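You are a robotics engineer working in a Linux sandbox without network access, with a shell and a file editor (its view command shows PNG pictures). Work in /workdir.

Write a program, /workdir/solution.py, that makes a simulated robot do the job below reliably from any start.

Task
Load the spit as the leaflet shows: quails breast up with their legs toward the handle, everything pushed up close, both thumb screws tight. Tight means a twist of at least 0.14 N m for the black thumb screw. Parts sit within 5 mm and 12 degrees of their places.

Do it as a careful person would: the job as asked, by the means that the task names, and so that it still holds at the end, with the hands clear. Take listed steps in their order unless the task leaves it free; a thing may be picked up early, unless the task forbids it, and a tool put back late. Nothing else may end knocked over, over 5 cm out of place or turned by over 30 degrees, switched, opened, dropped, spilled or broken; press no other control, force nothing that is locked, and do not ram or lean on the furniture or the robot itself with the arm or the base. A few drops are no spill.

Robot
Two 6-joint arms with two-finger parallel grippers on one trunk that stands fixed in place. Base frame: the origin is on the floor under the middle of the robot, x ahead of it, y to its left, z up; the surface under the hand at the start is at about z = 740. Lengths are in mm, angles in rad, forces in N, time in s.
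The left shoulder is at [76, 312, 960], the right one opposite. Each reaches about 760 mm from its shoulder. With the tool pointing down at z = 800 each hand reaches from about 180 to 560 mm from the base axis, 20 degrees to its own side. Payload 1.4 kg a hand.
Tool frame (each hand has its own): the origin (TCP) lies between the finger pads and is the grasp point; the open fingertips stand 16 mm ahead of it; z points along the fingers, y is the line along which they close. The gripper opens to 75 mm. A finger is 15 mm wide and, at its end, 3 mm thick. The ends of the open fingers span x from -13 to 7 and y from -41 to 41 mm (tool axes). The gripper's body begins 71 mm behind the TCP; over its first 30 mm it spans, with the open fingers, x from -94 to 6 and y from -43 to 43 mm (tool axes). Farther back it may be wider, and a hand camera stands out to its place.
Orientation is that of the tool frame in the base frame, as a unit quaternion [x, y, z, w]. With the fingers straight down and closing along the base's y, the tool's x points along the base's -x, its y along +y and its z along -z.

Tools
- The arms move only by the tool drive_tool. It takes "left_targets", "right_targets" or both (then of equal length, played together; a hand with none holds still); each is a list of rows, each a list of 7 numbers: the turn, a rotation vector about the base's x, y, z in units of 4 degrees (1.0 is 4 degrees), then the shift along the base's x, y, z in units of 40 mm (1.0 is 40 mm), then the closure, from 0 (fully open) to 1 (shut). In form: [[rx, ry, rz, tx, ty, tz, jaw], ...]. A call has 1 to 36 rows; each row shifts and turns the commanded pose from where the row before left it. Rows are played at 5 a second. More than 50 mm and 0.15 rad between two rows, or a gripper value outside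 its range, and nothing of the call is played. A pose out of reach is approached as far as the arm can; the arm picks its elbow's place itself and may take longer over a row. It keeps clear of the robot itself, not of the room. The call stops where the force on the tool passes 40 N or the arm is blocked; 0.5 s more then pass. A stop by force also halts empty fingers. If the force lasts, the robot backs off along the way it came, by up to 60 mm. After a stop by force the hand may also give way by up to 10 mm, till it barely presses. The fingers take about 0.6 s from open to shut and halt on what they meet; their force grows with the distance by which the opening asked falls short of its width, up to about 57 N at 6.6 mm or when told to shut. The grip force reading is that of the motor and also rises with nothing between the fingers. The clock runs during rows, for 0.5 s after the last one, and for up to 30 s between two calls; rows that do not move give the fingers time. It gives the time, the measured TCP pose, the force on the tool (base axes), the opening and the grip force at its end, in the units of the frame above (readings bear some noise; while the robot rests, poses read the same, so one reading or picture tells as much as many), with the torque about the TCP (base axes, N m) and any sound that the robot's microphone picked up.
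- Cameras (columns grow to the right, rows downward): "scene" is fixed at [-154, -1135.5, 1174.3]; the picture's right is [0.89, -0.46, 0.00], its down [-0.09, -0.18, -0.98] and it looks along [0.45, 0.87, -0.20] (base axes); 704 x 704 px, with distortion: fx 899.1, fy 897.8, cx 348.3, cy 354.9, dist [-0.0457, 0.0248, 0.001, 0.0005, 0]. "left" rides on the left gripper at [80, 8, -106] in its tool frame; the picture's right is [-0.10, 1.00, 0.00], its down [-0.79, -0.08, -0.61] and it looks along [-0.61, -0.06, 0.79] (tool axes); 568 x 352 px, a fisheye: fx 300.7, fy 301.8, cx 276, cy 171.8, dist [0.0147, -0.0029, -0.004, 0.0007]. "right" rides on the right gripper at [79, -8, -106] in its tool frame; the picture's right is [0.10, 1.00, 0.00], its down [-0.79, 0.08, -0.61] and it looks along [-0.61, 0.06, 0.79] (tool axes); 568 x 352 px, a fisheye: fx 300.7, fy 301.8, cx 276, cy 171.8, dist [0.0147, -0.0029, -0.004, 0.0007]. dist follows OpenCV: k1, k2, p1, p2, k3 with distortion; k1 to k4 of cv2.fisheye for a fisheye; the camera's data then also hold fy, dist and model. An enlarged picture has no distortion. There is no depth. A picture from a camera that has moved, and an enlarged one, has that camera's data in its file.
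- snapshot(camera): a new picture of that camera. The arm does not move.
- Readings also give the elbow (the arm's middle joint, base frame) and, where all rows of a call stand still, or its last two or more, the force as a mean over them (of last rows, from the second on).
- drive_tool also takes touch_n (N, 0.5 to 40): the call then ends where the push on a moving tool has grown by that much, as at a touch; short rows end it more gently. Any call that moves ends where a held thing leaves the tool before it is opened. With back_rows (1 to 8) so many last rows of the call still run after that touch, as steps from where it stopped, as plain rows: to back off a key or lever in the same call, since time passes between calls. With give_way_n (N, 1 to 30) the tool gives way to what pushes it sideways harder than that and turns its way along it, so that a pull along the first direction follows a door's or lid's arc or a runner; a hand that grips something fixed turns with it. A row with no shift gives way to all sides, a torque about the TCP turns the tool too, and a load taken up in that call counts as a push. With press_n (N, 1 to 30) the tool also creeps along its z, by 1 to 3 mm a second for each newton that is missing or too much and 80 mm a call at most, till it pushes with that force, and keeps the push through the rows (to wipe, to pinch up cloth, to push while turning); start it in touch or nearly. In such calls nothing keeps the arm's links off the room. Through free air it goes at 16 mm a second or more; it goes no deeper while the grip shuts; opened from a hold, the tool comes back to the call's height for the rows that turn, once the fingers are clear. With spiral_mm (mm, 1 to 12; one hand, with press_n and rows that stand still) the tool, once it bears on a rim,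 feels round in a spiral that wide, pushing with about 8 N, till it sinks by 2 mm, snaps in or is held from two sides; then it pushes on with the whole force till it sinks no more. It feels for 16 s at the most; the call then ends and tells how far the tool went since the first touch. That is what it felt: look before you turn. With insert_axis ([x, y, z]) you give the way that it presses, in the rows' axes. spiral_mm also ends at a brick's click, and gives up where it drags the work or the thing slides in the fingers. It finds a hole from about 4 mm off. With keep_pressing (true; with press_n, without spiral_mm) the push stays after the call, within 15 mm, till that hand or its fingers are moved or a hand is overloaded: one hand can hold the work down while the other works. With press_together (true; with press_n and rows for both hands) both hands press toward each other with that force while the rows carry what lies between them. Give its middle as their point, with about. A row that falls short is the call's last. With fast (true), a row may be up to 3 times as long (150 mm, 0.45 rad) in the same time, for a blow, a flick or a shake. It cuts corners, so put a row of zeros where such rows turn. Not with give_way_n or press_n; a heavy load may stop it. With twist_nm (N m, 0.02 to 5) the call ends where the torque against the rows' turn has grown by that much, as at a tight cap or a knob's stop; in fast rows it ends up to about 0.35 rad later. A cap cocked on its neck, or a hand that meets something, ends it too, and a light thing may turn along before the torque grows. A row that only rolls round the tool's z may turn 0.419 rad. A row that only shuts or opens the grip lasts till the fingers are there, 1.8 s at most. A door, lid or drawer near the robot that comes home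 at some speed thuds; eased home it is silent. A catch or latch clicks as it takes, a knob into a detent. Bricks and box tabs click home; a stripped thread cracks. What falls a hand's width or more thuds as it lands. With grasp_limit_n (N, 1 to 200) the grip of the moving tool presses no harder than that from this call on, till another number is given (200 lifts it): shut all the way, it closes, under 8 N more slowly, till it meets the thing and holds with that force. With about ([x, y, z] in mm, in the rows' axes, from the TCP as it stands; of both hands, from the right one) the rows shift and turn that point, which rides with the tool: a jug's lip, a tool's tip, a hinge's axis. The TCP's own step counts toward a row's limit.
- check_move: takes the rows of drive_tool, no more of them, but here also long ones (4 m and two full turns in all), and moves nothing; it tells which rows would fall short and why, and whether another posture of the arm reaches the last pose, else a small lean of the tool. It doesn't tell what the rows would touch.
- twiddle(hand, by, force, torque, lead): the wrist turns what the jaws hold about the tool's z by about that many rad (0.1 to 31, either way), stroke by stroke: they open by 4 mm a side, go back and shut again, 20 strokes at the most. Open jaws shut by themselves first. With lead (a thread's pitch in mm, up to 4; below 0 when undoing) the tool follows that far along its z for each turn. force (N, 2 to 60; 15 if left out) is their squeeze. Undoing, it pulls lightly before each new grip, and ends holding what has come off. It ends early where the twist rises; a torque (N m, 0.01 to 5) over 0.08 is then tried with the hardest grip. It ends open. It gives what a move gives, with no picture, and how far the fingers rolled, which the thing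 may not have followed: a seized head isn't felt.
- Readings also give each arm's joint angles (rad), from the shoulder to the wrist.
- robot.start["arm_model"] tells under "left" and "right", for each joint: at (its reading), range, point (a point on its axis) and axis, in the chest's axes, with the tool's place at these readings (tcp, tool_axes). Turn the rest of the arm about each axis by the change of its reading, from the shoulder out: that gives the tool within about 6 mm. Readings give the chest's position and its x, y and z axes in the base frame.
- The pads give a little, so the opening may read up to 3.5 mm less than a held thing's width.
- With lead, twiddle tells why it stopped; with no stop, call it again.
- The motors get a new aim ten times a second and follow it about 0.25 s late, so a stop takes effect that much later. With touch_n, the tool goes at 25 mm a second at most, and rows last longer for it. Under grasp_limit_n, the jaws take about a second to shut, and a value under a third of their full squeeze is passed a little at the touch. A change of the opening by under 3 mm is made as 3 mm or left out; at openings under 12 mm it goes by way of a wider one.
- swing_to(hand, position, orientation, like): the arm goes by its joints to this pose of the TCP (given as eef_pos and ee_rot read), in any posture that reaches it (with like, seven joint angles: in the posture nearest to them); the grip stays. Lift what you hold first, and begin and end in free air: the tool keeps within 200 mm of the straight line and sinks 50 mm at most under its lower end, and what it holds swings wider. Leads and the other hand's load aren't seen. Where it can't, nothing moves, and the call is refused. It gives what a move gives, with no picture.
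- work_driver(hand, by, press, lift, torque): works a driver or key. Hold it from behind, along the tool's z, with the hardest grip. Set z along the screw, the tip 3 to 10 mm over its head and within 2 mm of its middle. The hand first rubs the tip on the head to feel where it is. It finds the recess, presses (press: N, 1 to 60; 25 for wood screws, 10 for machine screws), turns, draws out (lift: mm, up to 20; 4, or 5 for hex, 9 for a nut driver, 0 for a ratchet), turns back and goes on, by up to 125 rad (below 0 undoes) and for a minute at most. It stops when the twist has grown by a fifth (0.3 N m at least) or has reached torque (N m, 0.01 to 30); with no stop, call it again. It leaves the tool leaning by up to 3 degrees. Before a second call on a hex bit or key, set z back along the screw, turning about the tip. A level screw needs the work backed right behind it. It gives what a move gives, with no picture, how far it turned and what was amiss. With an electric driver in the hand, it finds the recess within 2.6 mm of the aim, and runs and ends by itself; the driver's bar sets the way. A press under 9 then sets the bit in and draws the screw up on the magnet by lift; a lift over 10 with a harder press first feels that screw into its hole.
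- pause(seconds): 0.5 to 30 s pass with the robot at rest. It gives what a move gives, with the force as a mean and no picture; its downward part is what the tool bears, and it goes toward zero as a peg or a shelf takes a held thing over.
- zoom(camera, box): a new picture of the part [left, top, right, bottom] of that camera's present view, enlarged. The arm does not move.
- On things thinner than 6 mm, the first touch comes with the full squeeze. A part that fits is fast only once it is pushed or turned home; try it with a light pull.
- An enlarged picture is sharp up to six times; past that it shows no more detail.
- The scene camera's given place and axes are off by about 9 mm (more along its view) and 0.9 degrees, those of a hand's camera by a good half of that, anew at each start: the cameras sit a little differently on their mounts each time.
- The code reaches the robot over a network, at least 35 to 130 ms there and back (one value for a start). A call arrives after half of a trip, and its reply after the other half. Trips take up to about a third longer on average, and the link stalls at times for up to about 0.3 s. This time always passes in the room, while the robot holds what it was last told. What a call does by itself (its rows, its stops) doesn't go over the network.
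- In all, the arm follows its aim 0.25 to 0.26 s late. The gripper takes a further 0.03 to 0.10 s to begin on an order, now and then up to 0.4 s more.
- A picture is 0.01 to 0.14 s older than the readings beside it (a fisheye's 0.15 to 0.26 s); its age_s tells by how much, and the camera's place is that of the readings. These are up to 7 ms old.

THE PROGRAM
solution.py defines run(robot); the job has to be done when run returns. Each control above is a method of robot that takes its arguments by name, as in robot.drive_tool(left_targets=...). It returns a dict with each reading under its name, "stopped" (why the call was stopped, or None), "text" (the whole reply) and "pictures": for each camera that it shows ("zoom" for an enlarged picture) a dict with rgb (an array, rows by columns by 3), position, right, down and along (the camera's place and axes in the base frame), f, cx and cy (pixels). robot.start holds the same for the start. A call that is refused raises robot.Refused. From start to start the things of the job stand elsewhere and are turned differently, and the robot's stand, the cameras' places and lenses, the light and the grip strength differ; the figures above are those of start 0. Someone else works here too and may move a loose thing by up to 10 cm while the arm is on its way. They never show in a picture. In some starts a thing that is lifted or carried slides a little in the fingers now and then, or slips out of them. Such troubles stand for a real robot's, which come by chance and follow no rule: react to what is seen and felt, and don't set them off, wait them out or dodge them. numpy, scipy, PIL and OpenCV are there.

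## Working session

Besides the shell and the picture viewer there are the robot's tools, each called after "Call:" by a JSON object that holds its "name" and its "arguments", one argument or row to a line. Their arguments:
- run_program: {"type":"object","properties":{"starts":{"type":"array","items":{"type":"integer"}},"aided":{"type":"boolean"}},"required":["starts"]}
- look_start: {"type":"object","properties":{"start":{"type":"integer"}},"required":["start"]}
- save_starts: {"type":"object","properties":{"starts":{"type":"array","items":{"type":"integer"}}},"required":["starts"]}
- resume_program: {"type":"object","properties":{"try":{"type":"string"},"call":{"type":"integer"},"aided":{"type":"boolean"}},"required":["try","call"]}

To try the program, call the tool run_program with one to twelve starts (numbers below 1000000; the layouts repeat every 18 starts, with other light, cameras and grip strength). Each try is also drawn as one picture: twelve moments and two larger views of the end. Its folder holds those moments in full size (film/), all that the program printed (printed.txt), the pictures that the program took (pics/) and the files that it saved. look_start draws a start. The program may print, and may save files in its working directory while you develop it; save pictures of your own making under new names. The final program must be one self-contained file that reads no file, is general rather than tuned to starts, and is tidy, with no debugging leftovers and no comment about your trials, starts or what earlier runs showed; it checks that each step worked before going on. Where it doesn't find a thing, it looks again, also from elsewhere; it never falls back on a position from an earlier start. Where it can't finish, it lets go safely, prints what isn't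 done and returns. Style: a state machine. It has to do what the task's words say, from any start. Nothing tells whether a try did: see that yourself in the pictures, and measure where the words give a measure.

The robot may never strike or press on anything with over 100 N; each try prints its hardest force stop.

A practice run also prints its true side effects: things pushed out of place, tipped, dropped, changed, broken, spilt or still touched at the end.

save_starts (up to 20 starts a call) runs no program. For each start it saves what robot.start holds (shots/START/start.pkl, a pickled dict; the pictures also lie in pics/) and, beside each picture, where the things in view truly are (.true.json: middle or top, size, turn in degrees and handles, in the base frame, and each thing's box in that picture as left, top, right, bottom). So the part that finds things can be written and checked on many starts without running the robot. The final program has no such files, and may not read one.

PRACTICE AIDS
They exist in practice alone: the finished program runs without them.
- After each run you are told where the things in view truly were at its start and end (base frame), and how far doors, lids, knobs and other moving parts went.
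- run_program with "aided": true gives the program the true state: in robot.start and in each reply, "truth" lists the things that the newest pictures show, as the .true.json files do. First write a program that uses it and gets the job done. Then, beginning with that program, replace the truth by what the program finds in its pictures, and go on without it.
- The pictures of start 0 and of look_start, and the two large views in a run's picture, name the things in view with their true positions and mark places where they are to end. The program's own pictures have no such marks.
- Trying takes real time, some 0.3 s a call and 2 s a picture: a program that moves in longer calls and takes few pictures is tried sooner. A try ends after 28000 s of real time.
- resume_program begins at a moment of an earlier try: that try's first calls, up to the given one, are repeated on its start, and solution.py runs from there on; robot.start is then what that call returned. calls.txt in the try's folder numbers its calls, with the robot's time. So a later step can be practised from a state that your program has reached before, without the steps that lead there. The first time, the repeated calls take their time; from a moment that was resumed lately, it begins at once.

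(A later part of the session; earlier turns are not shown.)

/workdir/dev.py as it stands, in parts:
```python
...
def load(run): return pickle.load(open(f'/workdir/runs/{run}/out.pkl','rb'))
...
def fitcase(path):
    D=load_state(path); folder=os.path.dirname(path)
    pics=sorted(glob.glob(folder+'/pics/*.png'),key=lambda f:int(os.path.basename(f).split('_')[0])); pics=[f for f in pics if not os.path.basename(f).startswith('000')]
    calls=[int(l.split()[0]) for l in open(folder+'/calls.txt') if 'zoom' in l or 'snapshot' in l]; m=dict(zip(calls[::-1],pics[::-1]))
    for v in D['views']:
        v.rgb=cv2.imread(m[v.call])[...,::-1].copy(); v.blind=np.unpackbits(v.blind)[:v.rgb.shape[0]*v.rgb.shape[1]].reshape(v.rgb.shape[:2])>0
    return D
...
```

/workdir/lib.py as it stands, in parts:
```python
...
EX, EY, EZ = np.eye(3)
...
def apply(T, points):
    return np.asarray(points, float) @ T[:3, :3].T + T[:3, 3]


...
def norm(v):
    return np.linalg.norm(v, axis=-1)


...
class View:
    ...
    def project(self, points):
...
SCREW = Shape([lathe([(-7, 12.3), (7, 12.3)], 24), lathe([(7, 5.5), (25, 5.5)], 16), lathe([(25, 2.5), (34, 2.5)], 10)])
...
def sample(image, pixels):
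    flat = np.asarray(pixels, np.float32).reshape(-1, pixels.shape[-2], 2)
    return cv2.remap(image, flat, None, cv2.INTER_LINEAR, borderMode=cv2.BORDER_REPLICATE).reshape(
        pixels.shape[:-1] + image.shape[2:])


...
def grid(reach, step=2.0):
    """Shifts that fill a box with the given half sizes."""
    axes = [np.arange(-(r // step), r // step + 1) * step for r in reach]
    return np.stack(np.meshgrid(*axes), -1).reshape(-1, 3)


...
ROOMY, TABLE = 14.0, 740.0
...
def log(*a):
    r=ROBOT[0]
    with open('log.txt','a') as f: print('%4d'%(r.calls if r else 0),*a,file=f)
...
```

```bash
cd /workdir && cat exp_common.py exp9.py && cat dev.py mock.py S L mp.py && ls runs | tail -30
```

```text
import pickle,time,os,sys,glob,traceback
np.set_printoptions(precision=1,suppress=True,linewidth=220,formatter={'float_kind':lambda x:'%.1f'%x})
def flat(p,yaw): return pose(turn([0,0,yaw]),p)
def show(T): return '%s x%s z%s'%(T[:3,3],np.round(T[:3,0]*57.3,1),np.round(T[:3,2]*57.3,1))
def dif(A,B):
    d=difference(A,B); return 'r%s d%s'%(d[:3]*57.3,d[3:])
def overlay(v,items=()):
    im=v.rgb[...,::-1].copy()
    for shape,T in items:
        for a in edges_in_view(shape,T,v)[1]: cv2.circle(im,tuple(int(x) for x in a*8),8,(0,0,255),-1,cv2.LINE_AA,3)
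    return im
def pic(name,v,items=()): cv2.imwrite(name+'.png',overlay(v,items))
def montage(ims,n=3,size=400,name='m.png'):
    m=[cv2.resize(cv2.imread(i) if isinstance(i,str) else i if isinstance(i,np.ndarray) else i.rgb[...,::-1],(size,size)) for i in ims]; m+=[m[0]*0]*(-len(m)%n)
    cv2.imwrite(name,np.vstack([np.hstack(m[i:i+n]) for i in range(0,len(m),n)]))
SPENT=collections.defaultdict(lambda:np.zeros(3)); LOG=[]; ROBOT=[None]
def log(*a):
    r=ROBOT[0]
    with open('log.txt','a') as f: print('%4d'%(r.calls if r else 0),*a,file=f)
class Proxy:
    def __init__(s,r,calls=0): s.r=r; s.calls=calls; s.start=r.start; s.Refused=r.Refused; s.last=s.read=r.start; s.truth=r.start.get('truth',[]); ROBOT[0]=s
    def __getattr__(s,n):
        f=getattr(s.r,n)
        def g(**k):
            s.calls+=1; t0=time.time(); before=s.last.get('time',0); s.last=f(**k); SPENT[n]+=np.array([1,time.time()-t0,s.last.get('time',before)-before])
            if 'left_width' in s.last: s.read=s.last
            if s.last.get('truth'): s.truth=s.last['truth']
            odd={a:b for a,b in s.last.items() if (a=='stopped' and b) or 'reach' in a or 'sound' in a or 'hear' in a}
            if odd: log('!!',n,str(odd)[:250])
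            return s.last
        return g
def save(path,obj):
    class P(pickle.Pickler):
        def persistent_id(s,o):
            if isinstance(o,Proxy): return 'robot'
            if isinstance(o,type) and globals().get(o.__name__) is o: return o.__name__
            if isinstance(o,Shape):
                for k,v in globals().items():
                    if v is o: return k
    with open(path,'wb') as f: P(f,2).dump(obj)
def load_state(path,robot=None):
    class U(pickle.Unpickler):
        def persistent_load(s,p): return robot if p=='robot' else globals()[p]
    return U(open(path,'rb')).load()
def key_of(r): return '%.1f_%d'%(r['time'],round(sum(r['left_joint angles'])*1e3+sum(r['right_joint angles'])*1e3))
def checkpoint(robot,name,state):
    r=robot.last if 'left_joint angles' in robot.last else robot.pause(seconds=.5)
    save('/workdir/state/%s.pkl'%key_of(r),(robot.calls,state)); log('CHECK',name,'call',robot.calls,'t',r['time'])
def restore(robot):
    p=Proxy(robot)
    if robot.start['time']<1: return p,None
    path='/workdir/state/%s.pkl'%key_of(robot.start)
    if not os.path.exists(path):
        path=min(glob.glob('/workdir/state/*.pkl'),key=lambda f:abs(float(os.path.basename(f).split('_')[0])-robot.start['time'])+.1*abs(int(f[:-4].split('_')[1])-int(key_of(robot.start).split('_')[1]))); print('nearest',path,key_of(robot.start))
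    p.calls,state=load_state(path,p); return p,state
TRUE_NAME={'bearing':'bearing','end fork':'end fork','double fork':'double','quail':'raw quail','handle':'handle','screw':'black'}
EEF={0:(248.3,483.6),1:(290.1,418.7),2:(265.7,457.6),3:(290.6,410.6),4:(247.5,479.0),5:(289.2,425.9),6:(303.5,134.8),7:(273.7,456.1),8:(298.5,155.8),9:(308.0,303.0),10:(272.8,440.9),11:(282.5,424.5),12:(270.3,446.4),13:(259.7,461.7),14:(293.0,410.8),15:(295.4,159.8),16:(275.2,447.1),17:(279.7,427.4)}
def which_start(robot): return next((k for k,p in EEF.items() if norm(np.subtract(robot.start['left_eef_pos'][:2],p))<.3),-1)
def true_of(name,P):
    c=[t for t in ROBOT[0].truth if TRUE_NAME.get(name,name) in t['name']]
    return min(c,key=lambda t:norm(np.array(t['centre'])-P)) if c else None
def true_near(name,P):
    c=[t for t in ROBOT[0].truth if TRUE_NAME.get(name,name) in t['name']] if ROBOT[0] else []
    if not c: return ''
    t=min(c,key=lambda t:norm(np.array(t['centre'])-P)); return 'TRUE %s y%d t%d'%([int(x) for x in t['centre']],t['yaw'],t['tilt'])
def spy():
    G=globals()
    def wrap(owner,name,after):
        f=owner[name] if isinstance(owner,dict) else getattr(owner,name)
        def g(*a,**k):
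            t0=time.time(); r=f(*a,**k); after(r,time.time()-t0,*a,**k); return r
        owner.__setitem__(name,g) if isinstance(owner,dict) else setattr(owner,name,g)
    def located(r,dt,name,guesses,shifts,views,spread):
        T,f=r; who=sys._getframe(2).f_code.co_name
        if who not in('fit_at_spot','take_stock') or (len(guesses)<9 and f>.35 and len(views)<4): log(' ',who,name,'%.2f'%f,T[:3,3],'y%.1f'%np.degrees(np.arctan2(T[1,0],T[0,0])),dif(inverse(guesses[len(guesses)//2*(who=='fit_at_spot')])@T,np.eye(4)),true_near(name,T[:3,3]))
        if len(views)>3: return
        thin=[copy.copy(v) for v in views]
        for v in thin: v.rgb=None; v.blind=np.packbits(v.blind)
        if hasattr(views[0],'call') and (who!='fit_at_spot' or len(guesses)<9): save('f%04d_%s_%s.pkl'%(ROBOT[0].calls,who,name[:2]),dict(name=name,guesses=guesses,shifts=shifts.astype(np.float32),views=thin,spread=spread,T=T,f=f,truth=true_near(name,T[:3,3])))
        if who=='fit_at_spot' and (len(guesses)>9 or f<.4): return
        cv2.imwrite('f%04d_%s.jpg'%(ROBOT[0].calls,who),np.hstack([cv2.resize(overlay(v,[(kind_of(name).shape,T)]),(400,400)) for v in views[:3]]))
    wrap(G,'locate',located)
    def searched(r,dt,shape,guesses,shifts,views,*a,**k):
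        if shape in(COLLAR,ROD_END):
            log('  gauge fit %.2f'%r[1]); cv2.imwrite('f%04d_gauge.jpg'%ROBOT[0].calls,np.hstack([cv2.resize(overlay(v,[(shape,r[0])]),(400,400)) for v in views[:3]]))
    wrap(G,'search',searched)
    wrap(G,'wrong_way_round',lambda r,dt,*a:log('  wrong way',r))
    wrap(Arm,'_view',lambda v,dt,*a:setattr(v,'call',ROBOT[0].calls))
    wrap(Arm,'slide',lambda r,dt,arm,start,d,dist,limit,*a,**k:log('  slide',arm.name,'%.1f/%.1f'%(r,dist),dif(arm.tool,shifted(start,r*d)),arm.width))
    wrap(Arm,'settle',lambda r,dt,arm,goal,tol=1,*a,**k:log('  settle miss %.1f'%r,dif(arm.tool,goal),sys._getframe(2).f_code.co_name) if r>1.5*tol else 0)
    wrap(Loader,'rod_error',lambda r,dt,*a:log('  rod_error',r))
    wrap(Loader,'sight',lambda r,dt,j,arm:log('  sight',show(j.on_rod(arm.held_pose)),'roll %.0f'%(57.3*j.roll(arm.held_pose))))
    wrap(Loader,'best_reach',lambda r,dt,j,thing,o,s,goal,*a:log('  best_reach',r[0].name,show(r[1].T),'from %.0f to %.0f goal %.0f'%(s,r[2],goal),'%.1fs'%dt))
    wrap(G,'plan_transfer',lambda r,dt,*a:log('  transfer',r[0].arm.name,'c%.1f'%r[0].cost,show(r[0].grip.T),'to',show(r[1]),'%.1fs'%dt))
    wrap(Hands,'take',lambda r,dt,j,arm,thing,o,**k:log('  took',arm.name,thing.name,arm.width,show(o.T)))
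    wrap(G,'best_mount',lambda r,dt,*a:log('  best_mount %.1f'%r[0],a[1].name,a[1].place) if sys._getframe(2).f_code.co_name in('fetch','clear') else 0)
    wrap(Finder,'identify',lambda r,dt,j,spot,names,vs:log('  identify',len(vs),spot[:2],len(names),'%.2f'%r[0],r[1].name,show(r[1].T),true_near(r[1].name,r[1].place)) if r[0]>.4 or len(vs)==3 else 0)
    wrap(Finder,'measure_rod',lambda r,dt,j:log('  rod',show(j.rod.T),j.length))
    wrap(Loader,'measure_on_rod',lambda r,dt,j,ts,*a:[log('  on rod',t.name,show(j.on_rod(t.T)),'roll %.0f'%(57.3*j.roll(t.T)),true_near(t.name,t.place)) for t in ts])
    wrap(Screwer,'measure_screw',lambda r,dt,j,t,f:log('  sunk %.1f'%r,show(t.T),show(f.T),true_near('screw',t.place)))
    wrap(Screwer,'best_swing',lambda r,dt,*a:log('  swing',r[0].name,show(r[1].T),r[2:],'%.1fs'%dt))
    wrap(Screwer,'best_azimuth',lambda r,dt,*a:log('  azimuth',r) if sys._getframe(2).f_code.co_name=='hover' else 0)
    wrap(Screwer,'find_boss',lambda r,dt,j,f,arm,vs,*a:log('  boss',r,'tip',apply(arm.held_pose,SCREW_REACH*EX),'tool',arm.tool[:3,3]))
    wrap(Hands,'drag',lambda r,dt,j,arm,t,tool,sh:log('  dragged',t.name,arm.name,show(tool),sh,t.place))
    follow=Arm.follow
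    def followed(arm,path,*a,**k):
        b=arm.tool; before=arm.motors; follow(arm,path,*a,**k)
        with open('lag.txt','a') as f: print(ROBOT[0].calls,arm.side,int(k.get('load') is not None or bool(a) or bool(arm.stopped)),int(arm.held is not None),len(path),*('%.4f'%x for x in np.r_[before,arm.motors,arm.aim,arm.way,path[-1],arm.q,arm.strain]),sys._getframe(1).f_code.co_name,sys._getframe(2).f_code.co_name,file=f)
        if 'twist_nm' in k: log('  stroke',dif(arm.tool,b),np.array(ROBOT[0].read[arm.name+'_torque'])*100,arm.width,arm.stopped)
    Arm.follow=followed
    let_go=Hands.let_go
    def letting(j,arm,spare):
        t=arm.held; up=t.name=='quail' and j.rod and j.on_spit(arm.held_pose)
        log('  let_go',t.name,show(j.on_rod(arm.held_pose)))
        if up and ROBOT[0].truth: ROBOT[0].snapshot(camera=arm.name); log('    before',true_near(t.name,arm.held_pose[:3,3]),'rod',j.rod.place,j.slot(j.station(arm.held_pose))[:3,3])
        let_go(j,arm,spare)
        if up and ROBOT[0].truth: ROBOT[0].snapshot(camera=arm.name); log('    after',true_near(t.name,t.place))
    Hands.let_go=letting
    trouble=Trouble.__init__
    def troubled(e,*a):
        trouble(e,*a); log('TROUBLE',type(e).__name__,*a,[f.name for f in traceback.extract_stack()[-9:-1] if f.name not in('g','enter','run')])
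    Trouble.__init__=troubled
View.__setstate__=lambda s,d:s.__dict__.update({k:v for k,v in d.items() if k not in('_slopes','maps')})

STOP_AT=None; MAX_TROUBLES=12; SHORT=[]; LIMIT=7000
def shorten():
    global LEAFLET_STEPS
    log('SHORT'); del LEAFLET_STEPS[2:7]
    LEAFLET_STEPS[2]=LEAFLET_STEPS[2]._replace(entry=0)
    def push(self):
        if len(self.loaded)==2: return 'inspect'
        self.push_home(self.part,self.step,self.flip,min(5*self.count("push the part home",6),25)); return 'inspect'
    def inspect(self,old=Job.inspect):
        if len(self.loaded)<2: return old(self)
        self.measure_on_rod(self.loaded[2:]+[self.part]); self.loaded.append(self.part); return 'fetch'
    Job.push,Job.inspect=push,inspect
def run(robot):
    spy(); robot,saved=restore(robot)
    job,state=saved or (Job(robot),'survey')
    if not saved: job.short=any(norm(np.subtract(robot.start['left_eef_pos'],p))<.3 for p in SHORT)
    if job.short: shorten()
    troubles=0; T0=time.time()
    try:
      while state and state!=STOP_AT:
        t0=time.time(); log('STATE',state,job.step.name if job.step else 'screw')
        state=job.enter(state); troubles+=state=='recover'
        if state not in('find_parts','finish',None): checkpoint(robot,'%s (%.0fs)'%(state,time.time()-t0),(job,state))
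        if troubles>MAX_TROUBLES or time.time()-T0>LIMIT: print('cut off'); break
    except Exception: print(traceback.format_exc()[-500:]); log(traceback.format_exc())
    finally: log('SPENT %.0f'%(time.time()-T0),time.process_time(),dict(SPENT)); print('loaded',len(job.loaded),'screws',len(job.screws))
import os; os.environ.setdefault('OMP_NUM_THREADS','1')
from lib import *
import pickle,mont,sys,time
np.set_printoptions(precision=1,suppress=True,linewidth=220)
def V(d):
    v=View.__new__(View); v.__dict__.update(d); v._slopes={}; v.maps={}; return v
def tri(eyes,rays):
    A=np.eye(3)-rays[:,:,None]*rays[:,None,:]
    p=np.linalg.solve(A.sum(0),(A@eyes[...,None]).sum(0))[:,0]
    return p,norm((A@(p-eyes)[...,None])[...,0])
def load(run): return pickle.load(open(f'/workdir/runs/{run}/out.pkl','rb'))
def ip(u): return tuple(int(round(x)) for x in u)
class Fake: pass
def arms_of(D):
    rb=Fake(); rb.start=D['start']; arms=[Arm(rb,'left',1),Arm(rb,'right',-1)]
    for a in arms: a.calibration=D['cal'][a.name]
    return arms
def draw(v,items,scale=1):
    im=cv2.resize(v.rgb[...,::-1],None,fx=scale,fy=scale,interpolation=cv2.INTER_CUBIC)
    for shape,T in items:
        p,u,n=edges_in_view(shape,T,v)
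        for a in u: cv2.circle(im,ip((a+.5)*scale*8-4),8,(0,0,255),-1,cv2.LINE_AA,3)
    return im
def flat(p,yaw): return pose(turn([0,0,yaw]),p)
def yawof(T): return np.degrees(np.arctan2(T[1,0],T[0,0]))
def fit_each(shape,T,vs,spread):
    """fit per view shifts by moving each camera sideways"""
    out=[]
    for v in vs:
        Ti,f=fit(shape,T,[v],[1e-3]*3+[6,6,6],spans=(6,6,4,2.5,1.5,1,.8),view_slack=.01)
        d=Ti[:3,3]-T[:3,3]; ray=unit(T[:3,3]-v.eye); out.append(((d-ray*(d@ray)),d@ray,f))
    return out
def edge_score(shape,T,vs):
    tot=0;n=0
    for v in vs:
        Ti,_=fit(shape,T,[v],[.01]*3+[2,2,2],spans=(1.5,.8,.6),view_slack=.01)
        p,u,nn=edges_in_view(shape,Ti,v); s=v.scale(T[:3,3]); o,c=edge_offsets(v,u,nn,1.0*s)
        tot+=(c*np.exp(-(o/s/.35)**2)).sum(); n+=len(o)
    return tot/n
def tune(make,p,sets,step=.5,rounds=2):
    p=dict(p); sc=lambda p:np.mean([edge_score(make(**p),T,vs) for T,vs in sets]); best=sc(p)
    for r in range(rounds):
        for k in p:
            for s in (step,-step):
                while True:
                    q=dict(p); q[k]+=s; v=sc(q)
                    if v<=best: break
                    p,best=q,v
        print(round(best,3),p,flush=True); step/=2
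    return p

import glob
def fitcase(path):
    D=load_state(path); folder=os.path.dirname(path)
    pics=sorted(glob.glob(folder+'/pics/*.png'),key=lambda f:int(os.path.basename(f).split('_')[0])); pics=[f for f in pics if not os.path.basename(f).startswith('000')]
    calls=[int(l.split()[0]) for l in open(folder+'/calls.txt') if 'zoom' in l or 'snapshot' in l]; m=dict(zip(calls[::-1],pics[::-1]))
    for v in D['views']:
        v.rgb=cv2.imread(m[v.call])[...,::-1].copy(); v.blind=np.unpackbits(v.blind)[:v.rgb.shape[0]*v.rgb.shape[1]].reshape(v.rgb.shape[:2])>0
    return D
def job_at(t):
    f=min(glob.glob('/workdir/state/*.pkl')+glob.glob('/workdir/old/state043/*.pkl'),key=lambda f:abs(float(os.path.basename(f).split('_')[0])-t)); return load_state(f)[1][0]
def jobs(run):
    out={}
    for l in open(f'/workdir/runs/{run}/log.txt'):
        if ' CHECK ' in l:
            w=l.split(); c=int(w[w.index('call')+1]); t=float(w[-1])
            for f in glob.glob('/workdir/state/%.1f_*.pkl'%t):
                k,(j,s)=load_state(f)
                if k==c: out[c]=(j,s)
    return out
from layouts import *
import lib,traceback
G=lib.__dict__
G['FRICTION']*=0; G['SAG']*=0; G['BACKLASH']*=0; G['GIVE']*=0
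start=pickle.load(open('shots/0/start.pkl','rb'))
class R:
    Refused=type('Refused',(Exception,),{})
    def __init__(s): s.start=start; s.calls=0; s.rows=0; s.pics=0
JOB=[None]; VERB=os.environ.get('V')
def out(*a):
    if VERB: print(*a,flush=True)
def callers(): return [f.name for f in traceback.extract_stack()]
def drive(rows_of,**o):
    for arm,rows in rows_of.items():
        arm.robot.calls+=(len(rows)+35)//36; arm.robot.rows+=len(rows)
        was=arm.motors; arm.motors=arm.aim-arm.strain; arm.stopped=None
        arm.width=max(arm.opening,arm.held.hw if arm.held else 0)
        if arm.opening==0 and not arm.held:
            f=sys._getframe()
            while f:
                if f.f_code.co_name in('take','turn_knob') and 'use' not in callers():
                    arm.width=f.f_locals['option'].width-1
                    if 'thing' in f.f_locals: f.f_locals['thing'].hw=arm.width
                f=f.f_back
        if 'twist_nm' in o:
            arm.turns=getattr(arm,'turns',0)+sum(abs(r[2]) for r in rows)*deg(4)
            if arm.turns>37: arm.stopped='torque grew'; arm.motors=was
G['drive']=drive
def aims(s,path,load=None): return list(path)
Arm.aims_along=aims; Arm.learn_lag=lambda s,b:0; Arm.rest=lambda s:0
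def zoom(s,p=None,size=0):
    s.robot.pics+=1; v=View(s.wide_picture,s.tool@s.mount); return v
Arm.zoom=Arm.snapshot=zoom
G['locate']=lambda name,guesses,*a:(guesses[0],.9)
Loader.rod_error=lambda *a:np.zeros(3)
slide=Arm.slide
def slide2(arm,start,d,dist,limit,*a,**k):
    who=sys._getframe(1); j=JOB[0]
    if who.f_code.co_name in('push_home','spike','carry','stab'):
        s=who.f_locals['s'] if who.f_code.co_name=='push_home' else j.station(start@inverse(arm.grasp)); dist=min(dist,s-j.step.seat)
    if who.f_code.co_name=='put_down': dist=7
    if who.f_code.co_name=='drag': dist=6
    if who.f_code.co_name=='insert': dist=3+LEAD_IN
    return slide(arm,start,d,dist,limit,*a,**k)
Arm.slide=slide2
fb=Screwer.find_boss
def fb2(j,fork,arm,views,screws,spread):
    return apply(fork.T,BOSS_TOP*EZ)
Screwer.find_boss=fb2
sp=Loader.spike
def sp2(j,arm,step,o):
    print('   spike',arm.name,'look %.2f'%-unit((arm.grasp@arm.mount)[:3,3])[0],'z',arm.grasp[:3,2]*57.3); return sp(j,arm,step,o)
Loader.spike=sp2
ms=Screwer.measure_screw
def ms2(j,s,f):
    r=ms(j,s,f)
    for a in j.arms: a.turns=0
    return r
Screwer.measure_screw=ms2
route=World.route; STAT=[]
def route2(w,arm,goal,*a):
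    t0=time.time(); p=route(w,arm,goal,*a); dt=time.time()-t0
    ends=min(w.arm_gap(arm,arm.q),w.arm_gap(arm,goal)); g=min(w.arm_gap(arm,q) for q in p[::2]+[goal]); STAT.append((dt,len(p)))
    if g<min(ends,6)-2.5 or dt>4 or len(p)>80: print('   route gap %.1f ends %.1f rows %d %.1fs'%(g,ends,len(p),dt),callers()[-6:-2])
    return p
World.route=route2
tr=Job.transfer
def tr2(j,t,m):
    a=t.place[:2].copy(); t0=time.time(); tr(j,t,m); print('   transfer',t.name,a,'->',t.place[:2],sys._getframe(1).f_code.co_name,'%.0fs'%(time.time()-t0),flush=True)
Job.transfer=tr2
dr=Hands.drag
def dr2(j,*a): print('   DRAG'); dr(j,*a)
Hands.drag=dr2
lf=Hands.lift
def lf2(j,arm,t,o):
    c=grip_cost(j.world,arm,t.T,o,(t,))
    if c>2.8: print('   lift cost %.1f'%c,t.name,arm.name,sys._getframe(1).f_code.co_name)
    lf(j,arm,t,o)
Hands.lift=lf2
bs=Screwer.best_swing
def bs2(j,*a):
    r=bs(j,*a); print('   swing',r[0].name,'tilt %.2f'%(2*r[1].cost),'%.2f'%(r[2]-r[3])); return r
Screwer.best_swing=bs2
def mock(s):
    j0=layout(s); rb=R(); job=JOB[0]=Job(rb); job.world,job.rod,job.length=j0.world,j0.rod,448.
    for a in job.arms: a.in_step=True; a.motors=a.aim=SURVEY_JOINTS[-1].copy(); a.command=forward(a.aim,a.side)
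    state='clear'; T0=time.time(); seq=[]; STAT.clear()
    print('== layout',s,job.rod.place,flush=True)
    while state and state not in('recover','give_up'):
        out(state,job.step.name if job.step else 'screw'); seq.append(state)
        try: state=job.enter(state)
        except Exception: traceback.print_exc(limit=-4); break
    print('   end',state,len(job.loaded),len(job.screws),'changes',seq.count('change_hands'),'calls',rb.calls,'rows',rb.rows,'pics',rb.pics,'cpu %.0f'%(time.time()-T0),'routes %d %.0fs'%(len(STAT),sum(x[0] for x in STAT)),flush=True)
    return job
if __name__=='__main__':
    for s in map(int,sys.argv[1:]): mock(s)
#!/bin/bash
awk -v a=$3 -v b=$4 '$1>=a && $1<=b' /workdir/runs/$1_start$2/log.txt | grep -v "fit_at_spot\|take_stock\|CHECK\|best_mount\|fit_on_rod\|rod_error\|wrong way${6:+\|$6}" | sed "s/\['_run_module_as_main', '_run_code', '<module>', //; s/; the commanded pose is now the measured one//" | cut -c1-${5:-160}
#!/bin/bash
grep -v "identify\|fit_at_spot\|take_stock" /workdir/runs/$1_start$2/log.txt | awk -v a=$3 -v b=$4 '$1>=a && $1<=b' | cut -c1-${5:-175}
import cv2,sys,glob,os,numpy as np
def raw(run):
    folder='/workdir/runs/'+run
    pics=sorted(glob.glob(folder+'/pics/*.png'),key=lambda f:int(os.path.basename(f).split('_')[0])); pics=[f for f in pics if not os.path.basename(f).startswith('000')]
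    calls=[int(l.split()[0]) for l in open(folder+'/calls.txt') if 'zoom' in l or 'snapshot' in l]; return dict(zip(calls[::-1],pics[::-1]))
if __name__=='__main__':
    ims=[]; S=int(os.environ.get('S',450))
    for a in sys.argv[1:]:
        run,*calls=a.split(':'); m=raw(run)
        for c in calls:
            c=max(k for k in m if k<=int(c)); im=cv2.imread(m[c]); h,w=im.shape[:2]
            if w>1.2*h: im=im[:,(w-h)//2:(w+h)//2]
            t=cv2.resize(im,(S,S),interpolation=cv2.INTER_AREA); cv2.putText(t,f'{run[-3:]} {c}',(5,20),0,.6,(0,255,255),2); ims.append(t)
    n=min(len(ims),int(os.environ.get('N',4))); ims+=[ims[0]*0]*(-len(ims)%n)
    cv2.imwrite('/workdir/v/a.png',np.vstack([np.hstack(ims[i:i+n]) for i in range(0,len(ims),n)]))
046_start0
046_start1
046_start12
046_start13
046_start15
046_start17
046_start2
046_start4
046_start7
046_start9
047_start10
047_start11
047_start14
047_start16
047_start18
047_start27
047_start3
047_start5
047_start6
047_start8
048_start1
048_start10
048_start11
048_start12
048_start13
048_start14
048_start17
048_start2
048_start27
048_start6
```

```bash
cd /workdir && grep -n "identify\|TROUBLE\|STATE" runs/048_start17/log.txt | cut -c1-200 | head -70; cat runs/048_start17/printed.txt | head -30
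```

```text
1:   0 STATE survey bearing
2:  91 STATE find_parts bearing
3:  91   identify 7 [426.0 -200.0] 1 0.68 quail [421.2 -193.6 767.5] x[9.5 -56.5 -0.2] z[0.6 -0.1 57.3] TRUE [426, -194, 771] y-80 t0
4:  91   identify 7 [434.0 -322.0] 1 0.69 quail [433.2 -319.2 767.4] x[0.7 -57.3 0.2] z[0.6 0.2 57.3] TRUE [438, -319, 771] y-89 t0
5:  91   identify 7 [448.0 -440.0] 1 0.61 quail [447.2 -444.7 766.6] x[8.6 -56.7 0.3] z[-0.4 0.3 57.3] TRUE [452, -444, 771] y-81 t0
6:  91   identify 7 [636.0 -130.0] 1 0.76 handle [629.6 -146.1 752.0] x[-10.3 56.4 -0.7] z[0.4 0.8 57.3] TRUE [634, -146, 753] y101 t0
7:  91   identify 7 [504.0 252.0] 1 0.57 bearing [504.7 253.0 755.7] x[-50.6 -26.8 -0.2] z[-0.5 0.6 57.3] TRUE [509, 253, 755] y-152 t0
8:  91   identify 7 [414.0 368.0] 1 0.64 screw [412.7 366.3 755.1] x[16.0 55.0 -0.8] z[0.2 0.8 57.3] TRUE [421, 379, 753] y164 t90
9:  91   identify 7 [390.0 -124.0] 1 0.51 screw [376.8 -122.4 740.9] x[8.9 -56.6 -2.3] z[0.4 -2.3 57.3] TRUE [404, 270, 769] y130 t0
10:  91   identify 7 [622.0 284.0] 1 0.57 screw [626.5 281.2 737.4] x[-7.4 -56.7 3.6] z[0.5 3.5 57.2] TRUE [404, 270, 769] y130 t0
11:  91   identify 7 [568.0 322.0] 2 0.59 end fork [570.6 322.8 751.0] x[55.7 13.6 -0.6] z[0.5 0.6 57.3] TRUE [592, 327, 756] y14 t0
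12:  91   identify 7 [422.0 68.0] 2 0.65 double fork [424.0 58.3 753.4] x[49.6 28.6 0.0] z[-0.1 0.1 57.3] TRUE [428, 58, 751] y31 t0
13:  91   identify 7 [598.0 2.0] 2 0.57 end fork [601.6 -3.0 750.2] x[41.8 -39.1 0.2] z[-0.3 0.1 57.3] TRUE [619, -15, 756] y-43 t0
14:  91   identify 7 [656.0 90.0] 2 0.44 double fork [668.4 78.5 749.4] x[-57.2 4.0 0.6] z[0.7 0.5 57.3] TRUE [673, 79, 751] y180 t0
15:  91   identify 7 [666.0 70.0] 2 0.46 double fork [668.1 79.1 749.4] x[-57.3 -0.1 -0.1] z[-0.1 0.0 57.3] TRUE [673, 79, 751] y180 t0
16:  91   identify 7 [744.0 -14.0] 2 0.62 double fork [764.3 -4.7 747.7] x[5.5 57.0 0.3] z[4.0 -0.7 57.2] TRUE [673, 79, 751] y180 t0
17:  91   identify 7 [744.0 22.0] 2 0.44 double fork [757.9 21.3 753.5] x[-4.6 -57.1 -0.4] z[6.1 -0.9 57.0] TRUE [673, 79, 751] y180 t0
20: 101   identify 3 [424.0 58.3] 2 0.66 double fork [424.3 58.3 753.9] x[49.2 29.4 -0.7] z[1.2 -0.7 57.3] TRUE [428, 58, 751] y31 t0
21: 111   identify 3 [764.3 -4.7] 2 0.00 double fork [774.7 -7.6 746.6] x[5.6 57.0 -0.3] z[-0.1 0.3 57.3] TRUE [673, 79, 751] y180 t0
22: 120   identify 3 [376.8 -122.4] 2 0.24 end fork [377.8 -134.5 748.6] x[7.0 -56.9 0.4] z[-0.6 0.3 57.3] TRUE [619, -15, 756] y-43 t0
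23: 130   identify 3 [570.6 322.8] 2 0.26 end fork [548.0 283.7 756.3] x[57.3 -0.3 0.7] z[-0.7 -0.3 57.3] TRUE [687, 359, 756] y15 t0
25: 140   identify 3 [601.6 -3.0] 2 0.63 end fork [602.9 -3.3 749.6] x[41.4 -39.6 0.3] z[0.2 0.6 57.3] TRUE [619, -15, 756] y-43 t0
28: 150   identify 3 [668.1 79.1] 2 0.66 double fork [667.0 79.3 748.8] x[-57.3 0.1 0.7] z[0.7 -0.1 57.3] TRUE [673, 79, 751] y180 t0
29: 160   identify 3 [757.9 21.3] 2 0.22 double fork [745.6 -10.4 757.0] x[5.5 57.0 -0.1] z[1.0 -0.0 57.3] TRUE [673, 79, 751] y180 t0
30: 170   identify 3 [448.0 -132.0] 2 0.22 end fork [442.2 -130.7 757.0] x[-57.1 -4.6 -0.4] z[-0.3 -0.5 57.3] TRUE [619, -15, 756] y-43 t0
31: 179   identify 3 [738.0 -40.0] 2 0.20 double fork [746.6 -39.0 753.2] x[3.5 57.2 1.5] z[-0.1 -1.5 57.3] TRUE [673, 79, 751] y180 t0
32: 189   identify 3 [402.0 268.0] 2 0.23 double fork [387.6 252.0 760.1] x[-6.6 56.9 0.0] z[0.1 0.0 57.3] TRUE [428, 58, 751] y31 t0
33: 201   identify 3 [654.0 -100.0] 2 0.13 end fork [627.8 -80.4 742.9] x[-18.9 54.1 0.2] z[-0.2 -0.3 57.3] TRUE [619, -15, 756] y-43 t0
34: 211   identify 3 [750.0 46.0] 2 0.21 end fork [720.2 76.8 744.5] x[-57.3 2.0 0.3] z[0.3 0.4 57.3] TRUE [619, -15, 756] y-43 t0
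36: 212 STATE gauge bearing
41: 232 STATE search bearing
42: 324   identify 7 [658.0 352.0] 1 0.41 end fork [667.6 354.5 749.2] x[54.9 16.4 -0.7] z[0.7 0.0 57.3] TRUE [687, 359, 756] y15 t0
43: 324   identify 7 [680.0 358.0] 1 0.45 end fork [665.8 354.6 750.0] x[55.3 15.0 1.0] z[-0.9 -0.2 57.3] TRUE [687, 359, 756] y15 t0
45: 334   identify 3 [665.8 354.6] 2 0.54 end fork [665.5 352.1 749.2] x[55.2 15.4 0.4] z[-0.4 -0.3 57.3] TRUE [687, 359, 756] y15 t0
47: 335 STATE clear bearing
53: 369 STATE clear bearing
56: 377 TROUBLE Missing the screw is not where it was ['_run_module_as_main', '_run_code', '<module>', 'clear', 'observe']
58: 378 STATE recover bearing
63: 388 STATE clear bearing
67: 394 TROUBLE Trouble no hand gets at the screw ['_run_module_as_main', '_run_code', '<module>', 'clear', 'transfer', 'make_room']
69: 395 STATE recover bearing
71: 404 TROUBLE Missing the screw is not where it was ['_run_module_as_main', '_run_code', '<module>', 'recover', 'observe']
73: 419   identify 3 [606.0 292.0] 1 0.44 screw [623.3 281.0 744.1] x[-5.4 -57.0 2.2] z[0.2 2.2 57.3] TRUE [404, 270, 769] y130 t0
74: 419   identify 5 [556.0 210.0] 1 0.50 screw [546.7 200.1 738.1] x[51.4 -16.7 -18.9] z[17.7 -6.7 54.1] TRUE [404, 270, 769] y130 t0
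75: 428   identify 3 [546.7 200.1] 1 0.34 screw [548.4 197.9 744.4] x[2.8 54.6 -17.2] z[0.8 17.2 54.7] TRUE [404, 270, 769] y130 t0
76: 437   identify 3 [623.3 281.0] 1 0.31 screw [623.4 279.6 743.6] x[1.2 -57.0 5.9] z[-0.2 5.8 57.0] TRUE [404, 270, 769] y130 t0
78: 446   identify 3 [548.0 292.0] 1 0.41 screw [545.4 275.4 761.5] x[57.0 -0.5 -5.8] z[5.8 -0.2 57.0] TRUE [404, 270, 769] y130 t0
80: 455   identify 3 [584.0 292.0] 1 0.43 screw [599.1 282.1 738.8] x[-0.3 -57.2 3.5] z[0.0 3.5 57.2] TRUE [404, 270, 769] y130 t0
82: 464   identify 3 [772.0 224.0] 1 0.00 screw [789.0 218.8 764.8] x[19.4 -51.7 -15.4] z[5.4 -14.5 55.2] TRUE [404, 270, 769] y130 t0
83: 473   identify 3 [768.0 180.0] 1 0.00 screw [784.8 164.3 765.9] x[56.9 6.3 -0.8] z[0.8 0.1 57.3] TRUE [404, 270, 769] y130 t0
85: 474 STATE search bearing
86: 567   identify 7 [626.0 282.0] 1 0.46 screw [624.3 277.6 743.7] x[57.2 -2.8 0.3] z[-0.3 0.0 57.3] TRUE [404, 270, 769] y130 t0
87: 567   identify 7 [460.0 -120.0] 1 0.48 screw [456.4 -120.4 740.3] x[0.6 -54.1 -18.9] z[-1.0 -18.9 54.1] TRUE [404, 270, 769] y130 t0
88: 567   identify 7 [658.0 -106.0] 1 0.45 screw [638.0 -104.0 745.0] x[51.3 18.1 -18.1] z[16.9 6.4 54.4] TRUE [404, 270, 769] y130 t0
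89: 567   identify 7 [420.0 -128.0] 1 0.51 screw [424.5 -125.8 748.2] x[4.8 -53.7 -19.3] z[0.0 -19.4 53.9] TRUE [404, 270, 769] y130 t0
90: 578   identify 3 [456.4 -120.4] 1 0.26 screw [450.6 -126.0 750.5] x[0.1 -57.3 0.9] z[0.1 0.9 57.3] TRUE [404, 270, 769] y130 t0
91: 588   identify 3 [624.3 277.6] 1 0.30 screw [624.5 277.7 742.5] x[0.1 -57.3 0.2] z[-0.0 0.2 57.3] TRUE [404, 270, 769] y130 t0
93: 598   identify 3 [424.5 -125.8] 1 0.00 screw [413.4 -143.8 768.8] x[6.2 -53.8 -18.7] z[0.9 -18.7 54.2] TRUE [404, 270, 769] y130 t0
94: 608   identify 3 [594.0 296.0] 1 0.32 screw [591.5 277.2 746.1] x[36.8 -43.9 -0.0] z[0.0 -0.0 57.3] TRUE [404, 270, 769] y130 t0
96: 618   identify 3 [638.0 -104.0] 1 0.00 screw [622.1 -106.1 751.7] x[4.3 -57.1 -0.7] z[0.1 -0.7 57.3] TRUE [404, 270, 769] y130 t0
97: 618 TROUBLE Missing not found: screw ['_run_module_as_main', '_run_code', '<module>', 'search']
99: 619 STATE recover bearing
101: 619 STATE search bearing
102: 711   identify 7 [626.0 282.0] 1 0.53 screw [624.7 281.9 739.7] x[-5.1 -57.1 0.3] z[0.0 0.3 57.3] TRUE [404, 270, 769] y130 t0
103: 711   identify 7 [532.0 234.0] 1 0.42 screw [544.4 247.3 746.8] x[-52.2 1.5 -23.5] z[-23.5 1.2 52.3] TRUE [404, 270, 769] y130 t0
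104: 711   identify 7 [450.0 -128.0] 1 0.41 screw [461.1 -124.9 741.5] x[-48.7 -30.0 -2.6] z[-2.2 -1.4 57.2] TRUE [404, 270, 769] y130 t0
105: 711   identify 7 [656.0 -106.0] 1 0.44 screw [636.1 -102.9 746.9] x[52.2 14.1 -19.0] z[18.3 4.9 54.1] TRUE [404, 270, 769] y130 t0
106: 711   identify 7 [428.0 -128.0] 1 0.45 screw [428.4 -128.0 754.9] x[4.1 -53.5 -20.2] z[0.0 -20.3 53.6] TRUE [404, 270, 769] y130 t0
107: 711   identify 7 [460.0 -148.0] 1 0.43 screw [457.3 -132.9 743.7] x[-52.6 -11.1 -19.8] z[-19.1 -5.1 53.8] TRUE [404, 270, 769] y130 t0
108: 711   identify 7 [462.0 -170.0] 1 0.45 screw [468.0 -177.8 746.3] x[-53.0 -5.3 -21.1] z[-20.8 -3.3 53.3] TRUE [404, 270, 769] y130 t0
Trouble in state clear: the screw is not where it was
Trouble in state clear: no hand gets at the screw
Trouble in state search: not found: screw
Trouble in state search: not found: screw
Trouble in state search: not found: screw
Trouble in state search: not found: screw
Trouble in state search: not found: screw
Trouble in state search: not found: screw
Trouble in state clear: the screw is not where it was
Trouble in state search: not found: screw
Trouble in state search: not found: screw
Trouble in state search: not found: screw
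Trouble in state search: not found: screw
Giving up: too many tries to recover
Not done: bearing, end fork, quail, double fork, quail, double fork, quail, end fork, handle, thumb screw, thumb screw
loaded 0 screws 0
```

```bash
cd /workdir && cat layouts.py | head -40; python3 - <<'E'
import json,glob
for s in range(18):
    seen={}
    for f in glob.glob(f'shots/{s}/pics/*.true.json')+glob.glob(f'shots/{s}/*.true.json'):
        d=json.load(open(f)); d=d if isinstance(d,list) else d.get('things',d)
        for t in d:
            seen[t['name']]=t
    print(s,[(n[:22],[int(x) for x in t.get('centre',t.get('top',[0]))],t.get('yaw'),t.get('tilt')) for n,t in seen.items() if 'black' in n or 'holder' in n or 'block' in n])
E
```

```text
from dev import *
import json,glob
class A:
    def __init__(s,name,side): s.name=name; s.side=side; s.base=np.eye(4); s.offsets=np.zeros(6); s.held=None; s.width=75; s.shift=np.zeros(3)
    shift_at=Arm.shift_at; reach=Arm.reach; tool_at=Arm.tool_at
def truth_of(s):
    seen={}
    return pickle.load(open(f'/workdir/surveys/seen.pkl','rb'))[s]
def job0(s): return pickle.load(open('/workdir/surveys/furniture.pkl','rb'))[s]['collar']
def layout(s,off=(0,0,0)):
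    job=Loader.__new__(Loader); job.arms=[A('left',1),A('right',-1)]; W=job.world=World(); job.loaded=[]; job.length=451.
    T=truth_of(s); tr=lambda n:[t for t in T if n in t['name']]
    def add(name,shape,t,yaw=0,loc=(0,0,0)):
        th=Thing(name,shape,flat(np.array(t['centre'])+off,deg(t['yaw']+yaw))@pose(None,loc)); W.things.append(th); return th
    add('bearing',BEARING,tr('bearing')[0])
    for t in tr('end fork'): add('end fork',END_FORK,t,0,(-17.5,0,-5))
    for t in tr('double'): add('double fork',DOUBLE_FORK,t)
    for t in tr('raw quail'): add('quail',QUAIL,t,0,(0,0,-5.5))
    for t in tr('handle'): add('handle',HANDLE,t)
    for t in tr('black'):
        J=load_state(f'/workdir/surveys/job{s}.pkl'); P=np.array(t['centre'])-job0(s)+J.rod.place; m=min(J.world.named('screw'),key=lambda k:norm(k.place-P))
        R=m.T[:3,:3] if norm(m.place-P)<50 else turn(np.pi/2*EY); W.things.append(Thing('screw',SCREW,pose(R,t['centre'])@pose(None,(-13.5,0,0))))
    qs=tr('raw quail'); add('tray',TRAY,tr('tray')[0] if tr('tray') else dict(centre=np.mean([q['centre'] for q in qs],0)-[0,0,24],yaw=np.mean([q['yaw'] for q in qs])-1)); h=add('holder',HOLDER,tr('holder')[0])
    F=pickle.load(open('/workdir/surveys/furniture.pkl','rb'))[s]; c=F['collar']+[0,0,1]; W.things.append(Thing('leaflet',LEAFLET,F['leaflet'])); W.border=F['border']
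    S=flat(np.array(c)+off,deg(-90)); job.rod=Thing('rod',ROD,S); W.things+=[Thing('stand',STAND,S),job.rod]
    return job
0 [('black thumb screw', [410, 574, 753], 107.0, 90), ('thumb screw holder', [340, 415, 749], -90.0, 0)]
1 [('black thumb screw', [255, -1, 749], -138.0, 70), ('thumb screw holder', [312, 189, 749], -98.0, 0)]
2 [('black thumb screw', [491, 222, 749], -22.0, 69), ('thumb screw holder', [390, 365, 749], -90.0, 0)]
3 [('black thumb screw', [499, 168, 753], 163.0, 90), ('thumb screw holder', [340, 315, 749], -90.0, 0)]
4 [('black thumb screw', [322, 373, 753], -62.0, 90), ('thumb screw holder', [290, 465, 749], -90.0, 0)]
5 [('black thumb screw', [322, 116, 752], 60.0, 90), ('thumb screw holder', [340, 315, 749], -90.0, 0)]
6 [('black thumb screw', [391, 414, 753], -47.0, 90), ('thumb screw holder', [290, 365, 749], -90.0, 0)]
7 [('black thumb screw', [464, 458, 753], 104.0, 90), ('thumb screw holder', [340, 415, 749], -90.0, 0)]
8 [('black thumb screw', [425, 310, 753], 173.0, 90), ('thumb screw holder', [340, 415, 749], -90.0, 0)]
9 [('black thumb screw', [499, 191, 762], -64.0, 90), ('thumb screw holder', [340, 215, 749], -90.0, 0)]
10 [('black thumb screw', [368, 100, 749], -112.0, 70), ('thumb screw holder', [340, 315, 749], -90.0, 0)]
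11 [('black thumb screw', [338, 79, 753], 39.0, 90), ('thumb screw holder', [340, 365, 749], -90.0, 0)]
12 [('black thumb screw', [470, 108, 749], -64.0, 69), ('thumb screw holder', [440, 415, 749], -90.0, 0)]
13 [('black thumb screw', [383, 213, 753], 180.0, 90), ('thumb screw holder', [390, 415, 749], -90.0, 0)]
14 [('black thumb screw', [498, 193, 753], 154.0, 90), ('thumb screw holder', [390, 315, 749], -90.0, 0)]
15 [('black thumb screw', [580, 185, 753], -88.0, 90), ('thumb screw holder', [290, 415, 749], -90.0, 0)]
16 [('black thumb screw', [419, 152, 753], 85.0, 90), ('thumb screw holder', [340, 365, 749], -90.0, 0)]
17 [('black thumb screw', [404, 270, 769], 130.0, 0), ('thumb screw holder', [407, 242, 749], -83.0, 0)]
```

```bash
cd /workdir && cat > t46.py <<'E'
from dev import *
import re
rows=[]
for f in sorted(glob.glob('runs/048_*/f*_fit_at_spot_sc.pkl')+glob.glob('runs/048_*/f*_observe_sc.pkl')):
    try: D=fitcase(f)
    except Exception as e: print(f,e); continue
    if D['f']<.38: continue
    T=D['T']; m=re.findall(r'-?\d+',D['truth']); d=norm(np.array(m[:3],float)-apply(T,13.5*EX)) if m else -1
    cs=[]
    for v in D['views']:
        px=v.project(apply(T,grid([4,6,6],2)))
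        c=np.log(sample(v.rgb,px)+25.0); ref=np.log(np.percentile(v.rgb[::8,::8].reshape(-1,3),85,axis=0)+25)
        cs.append(np.r_[(np.median(c,0)-ref)@np.array([[1/3,1,0],[1/3,-1,1],[1/3,0,-1]]),np.median(c,0)@[1,-1,0],np.percentile(c.mean(1),80)-ref.mean()])
    print(f[9:34].ljust(26),'%.2f'%D['f'],'d%4.0f'%d,'low %.0f'%(apply(T,SCREW.corners)[:,2].min()-TABLE),np.median(cs,0)*100)
E
timeout 500 python3 t46.py
```

```text
start10/f0157_observe_sc.  0.84 d   3 low -0 [-83.3   0.9  -4.    6.5 -58.4]
start10/f0189_observe_sc.  0.85 d   4 low 0 [-90.3   1.4  -2.7   4.5 -72.9]
start10/f1469_observe_sc.  0.90 d   6 low 1 [-75.8   0.8  -2.    4.6 -63.3]
start10/f1714_observe_sc.  0.82 d   4 low 1 [-103.6    1.    -2.3    4.7  -60.3]
start10/f1741_fit_at_spot  0.82 d   5 low 1 [-94.8   0.9  -2.1   5.2 -77.6]
start11/f1291_observe_sc.  0.77 d   4 low 1 [-98.8   0.6  -2.4  -1.4 -83.5]
start11/f1319_fit_at_spot  0.83 d   3 low 1 [-98.4   0.4  -2.1  -3.  -90.5]
start11/f1319_observe_sc.  0.39 d   5 low -1 [-98.5   1.1  -1.6  -2.3 -87.8]
start11/f1696_observe_sc.  0.75 d   4 low 1 [-95.    0.5  -1.1  -1.8 -66.8]
start12/f1547_observe_sc.  0.76 d   3 low 0 [-97.2   0.6  -2.4   3.7 -67.4]
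start12/f1578_fit_at_spot  0.41 d   3 low 4 [-94.4   1.3  -2.5   2.2 -79.2]
start12/f1899_observe_sc.  0.66 d   5 low 1 [-95.6   2.5   0.4   3.3 -77.7]
start12/f1927_observe_sc.  0.82 d   2 low 0 [-91.3   0.5  -4.6   2.3 -76.4]
start13/f1512_fit_at_spot  0.39 d   8 low 2 [-104.2    1.9   -2.5   -0.6  -93.2]
start13/f1512_observe_sc.  0.51 d   6 low 5 [-105.9    2.5   -2.5    0.   -98.5]
start13/f2056_observe_sc.  0.77 d   3 low -2 [-75.2   1.6  -1.9   0.  -64.2]
start13/f2114_fit_at_spot  0.70 d   5 low 1 [-94.9   2.8  -1.4  -1.2 -84.5]
start13/f2121_observe_sc.  0.81 d   5 low 1 [-103.8    1.7   -2.5   -1.1  -87.8]
start13/f2149_observe_sc.  0.58 d   5 low -2 [-89.    2.2  -2.8  -1.1 -80.5]
start13/f2391_fit_at_spot  0.77 d 119 low 7 [-78.5   2.4   3.8   6.3 -76.9]
start13/f2588_fit_at_spot  0.69 d 117 low 12 [-57.8  12.4  55.2  22.6 -35.9]
start13/f2595_fit_at_spot  0.70 d 130 low -10 [-63.2 -16.4   2.  -16.4 -59.1]
start13/f2605_observe_sc.  0.57 d 131 low -11 [-48.5 -16.9   3.1 -17.9 -43.6]
start13/f2612_observe_sc.  0.71 d 135 low -15 [-47.5 -17.4   3.8 -18.  -43. ]
start13/f2623_observe_sc.  0.60 d 126 low -9 [-49.3 -15.4   3.1 -15.9 -42.2]
start13/f2630_fit_at_spot  0.69 d 124 low 10 [-56.  -14.9   1.  -15.2 -51.5]
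start13/f2630_observe_sc.  0.54 d 131 low -9 [-49.  -16.2   2.3 -16.5 -44.2]
start13/f2640_fit_at_spot  0.76 d 124 low 7 [-83.7 -21.1   1.9 -20.9 -52.1]
start13/f2640_observe_sc.  0.51 d 114 low 10 [-42.3  -3.8   2.   -3.2  -0.9]
start17/f0387_observe_sc.  0.44 d 222 low -7 [-63.6 -17.2   0.5 -10.  -50.2]
start17/f0394_fit_at_spot  0.44 d 219 low -6 [-55.3 -18.7   1.2  -9.7 -43.6]
start17/f0464_fit_at_spot  0.40 d 395 low 11 [ 0.6 -0.  -0.5  4.1  1.3]
start17/f0882_fit_at_spot  0.49 d 443 low -8 [-41.9  26.6  18.7  29.9 -34. ]
start17/f1156_fit_at_spot  0.45 d 439 low -4 [-34.2  26.7  24.9  30.2 -30.8]
start17/f1300_fit_at_spot  0.90 d 442 low 5 [-24.7  14.1   4.5  16.5 -15.8]
start17/f1440_fit_at_spot  0.39 d 116 low -9 [-11.    1.2   1.1   7.5  -8.9]
start17/f1447_fit_at_spot  0.45 d 111 low 7 [-37.2  -4.1   0.9   4.2 -25.4]
start17/f1517_fit_at_spot  0.66 d  76 low -3 [-40.2 -38.2 -21.5 -33.5 -31.8]
start17/f1686_fit_at_spot  0.50 d 492 low 1 [-32.1  17.7  12.7  22.8 -30. ]
start17/f1959_fit_at_spot  0.39 d 219 low -8 [-51.  -20.1   2.3 -10.5 -43.8]
start2/f1235_observe_sc.p  0.80 d   2 low 2 [-118.5    1.2   -1.4    1.5  -93.1]
start2/f1451_observe_sc.p  0.76 d   3 low 0 [-97.9   0.2  -3.4   2.1 -64.1]
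start2/f1479_observe_sc.p  0.86 d   3 low 1 [-87.9  -0.   -2.9   2.  -56. ]
start27/f0158_observe_sc.  0.70 d   2 low 8 [-94.3   1.   -2.    2.1 -63.7]
start27/f0183_observe_sc.  0.87 d   2 low -0 [-88.5   3.3  -1.2   3.2 -75.7]
start27/f1168_observe_sc.  0.79 d   3 low 0 [-82.3   1.4  -1.7   2.4 -63.3]
start27/f1425_observe_sc.  0.86 d   2 low -0 [-94.1   0.5  -2.6   1.4 -61.5]
start27/f1448_observe_sc.  0.75 d   4 low 1 [-83.4   0.3  -3.5   4.  -69.6]
start6/f1162_observe_sc.p  0.86 d   4 low -1 [-102.    -0.4   -1.8    1.9  -88.9]
start6/f1193_fit_at_spot_  0.78 d   4 low 1 [-99.3   0.9  -0.8   1.3 -75.2]
start6/f1514_observe_sc.p  0.88 d   5 low 0 [-91.    1.8  -0.5   2.1 -62.2]
start6/f1543_observe_sc.p  0.77 d   3 low 1 [-86.4   0.   -1.9   1.9 -65.2]
```

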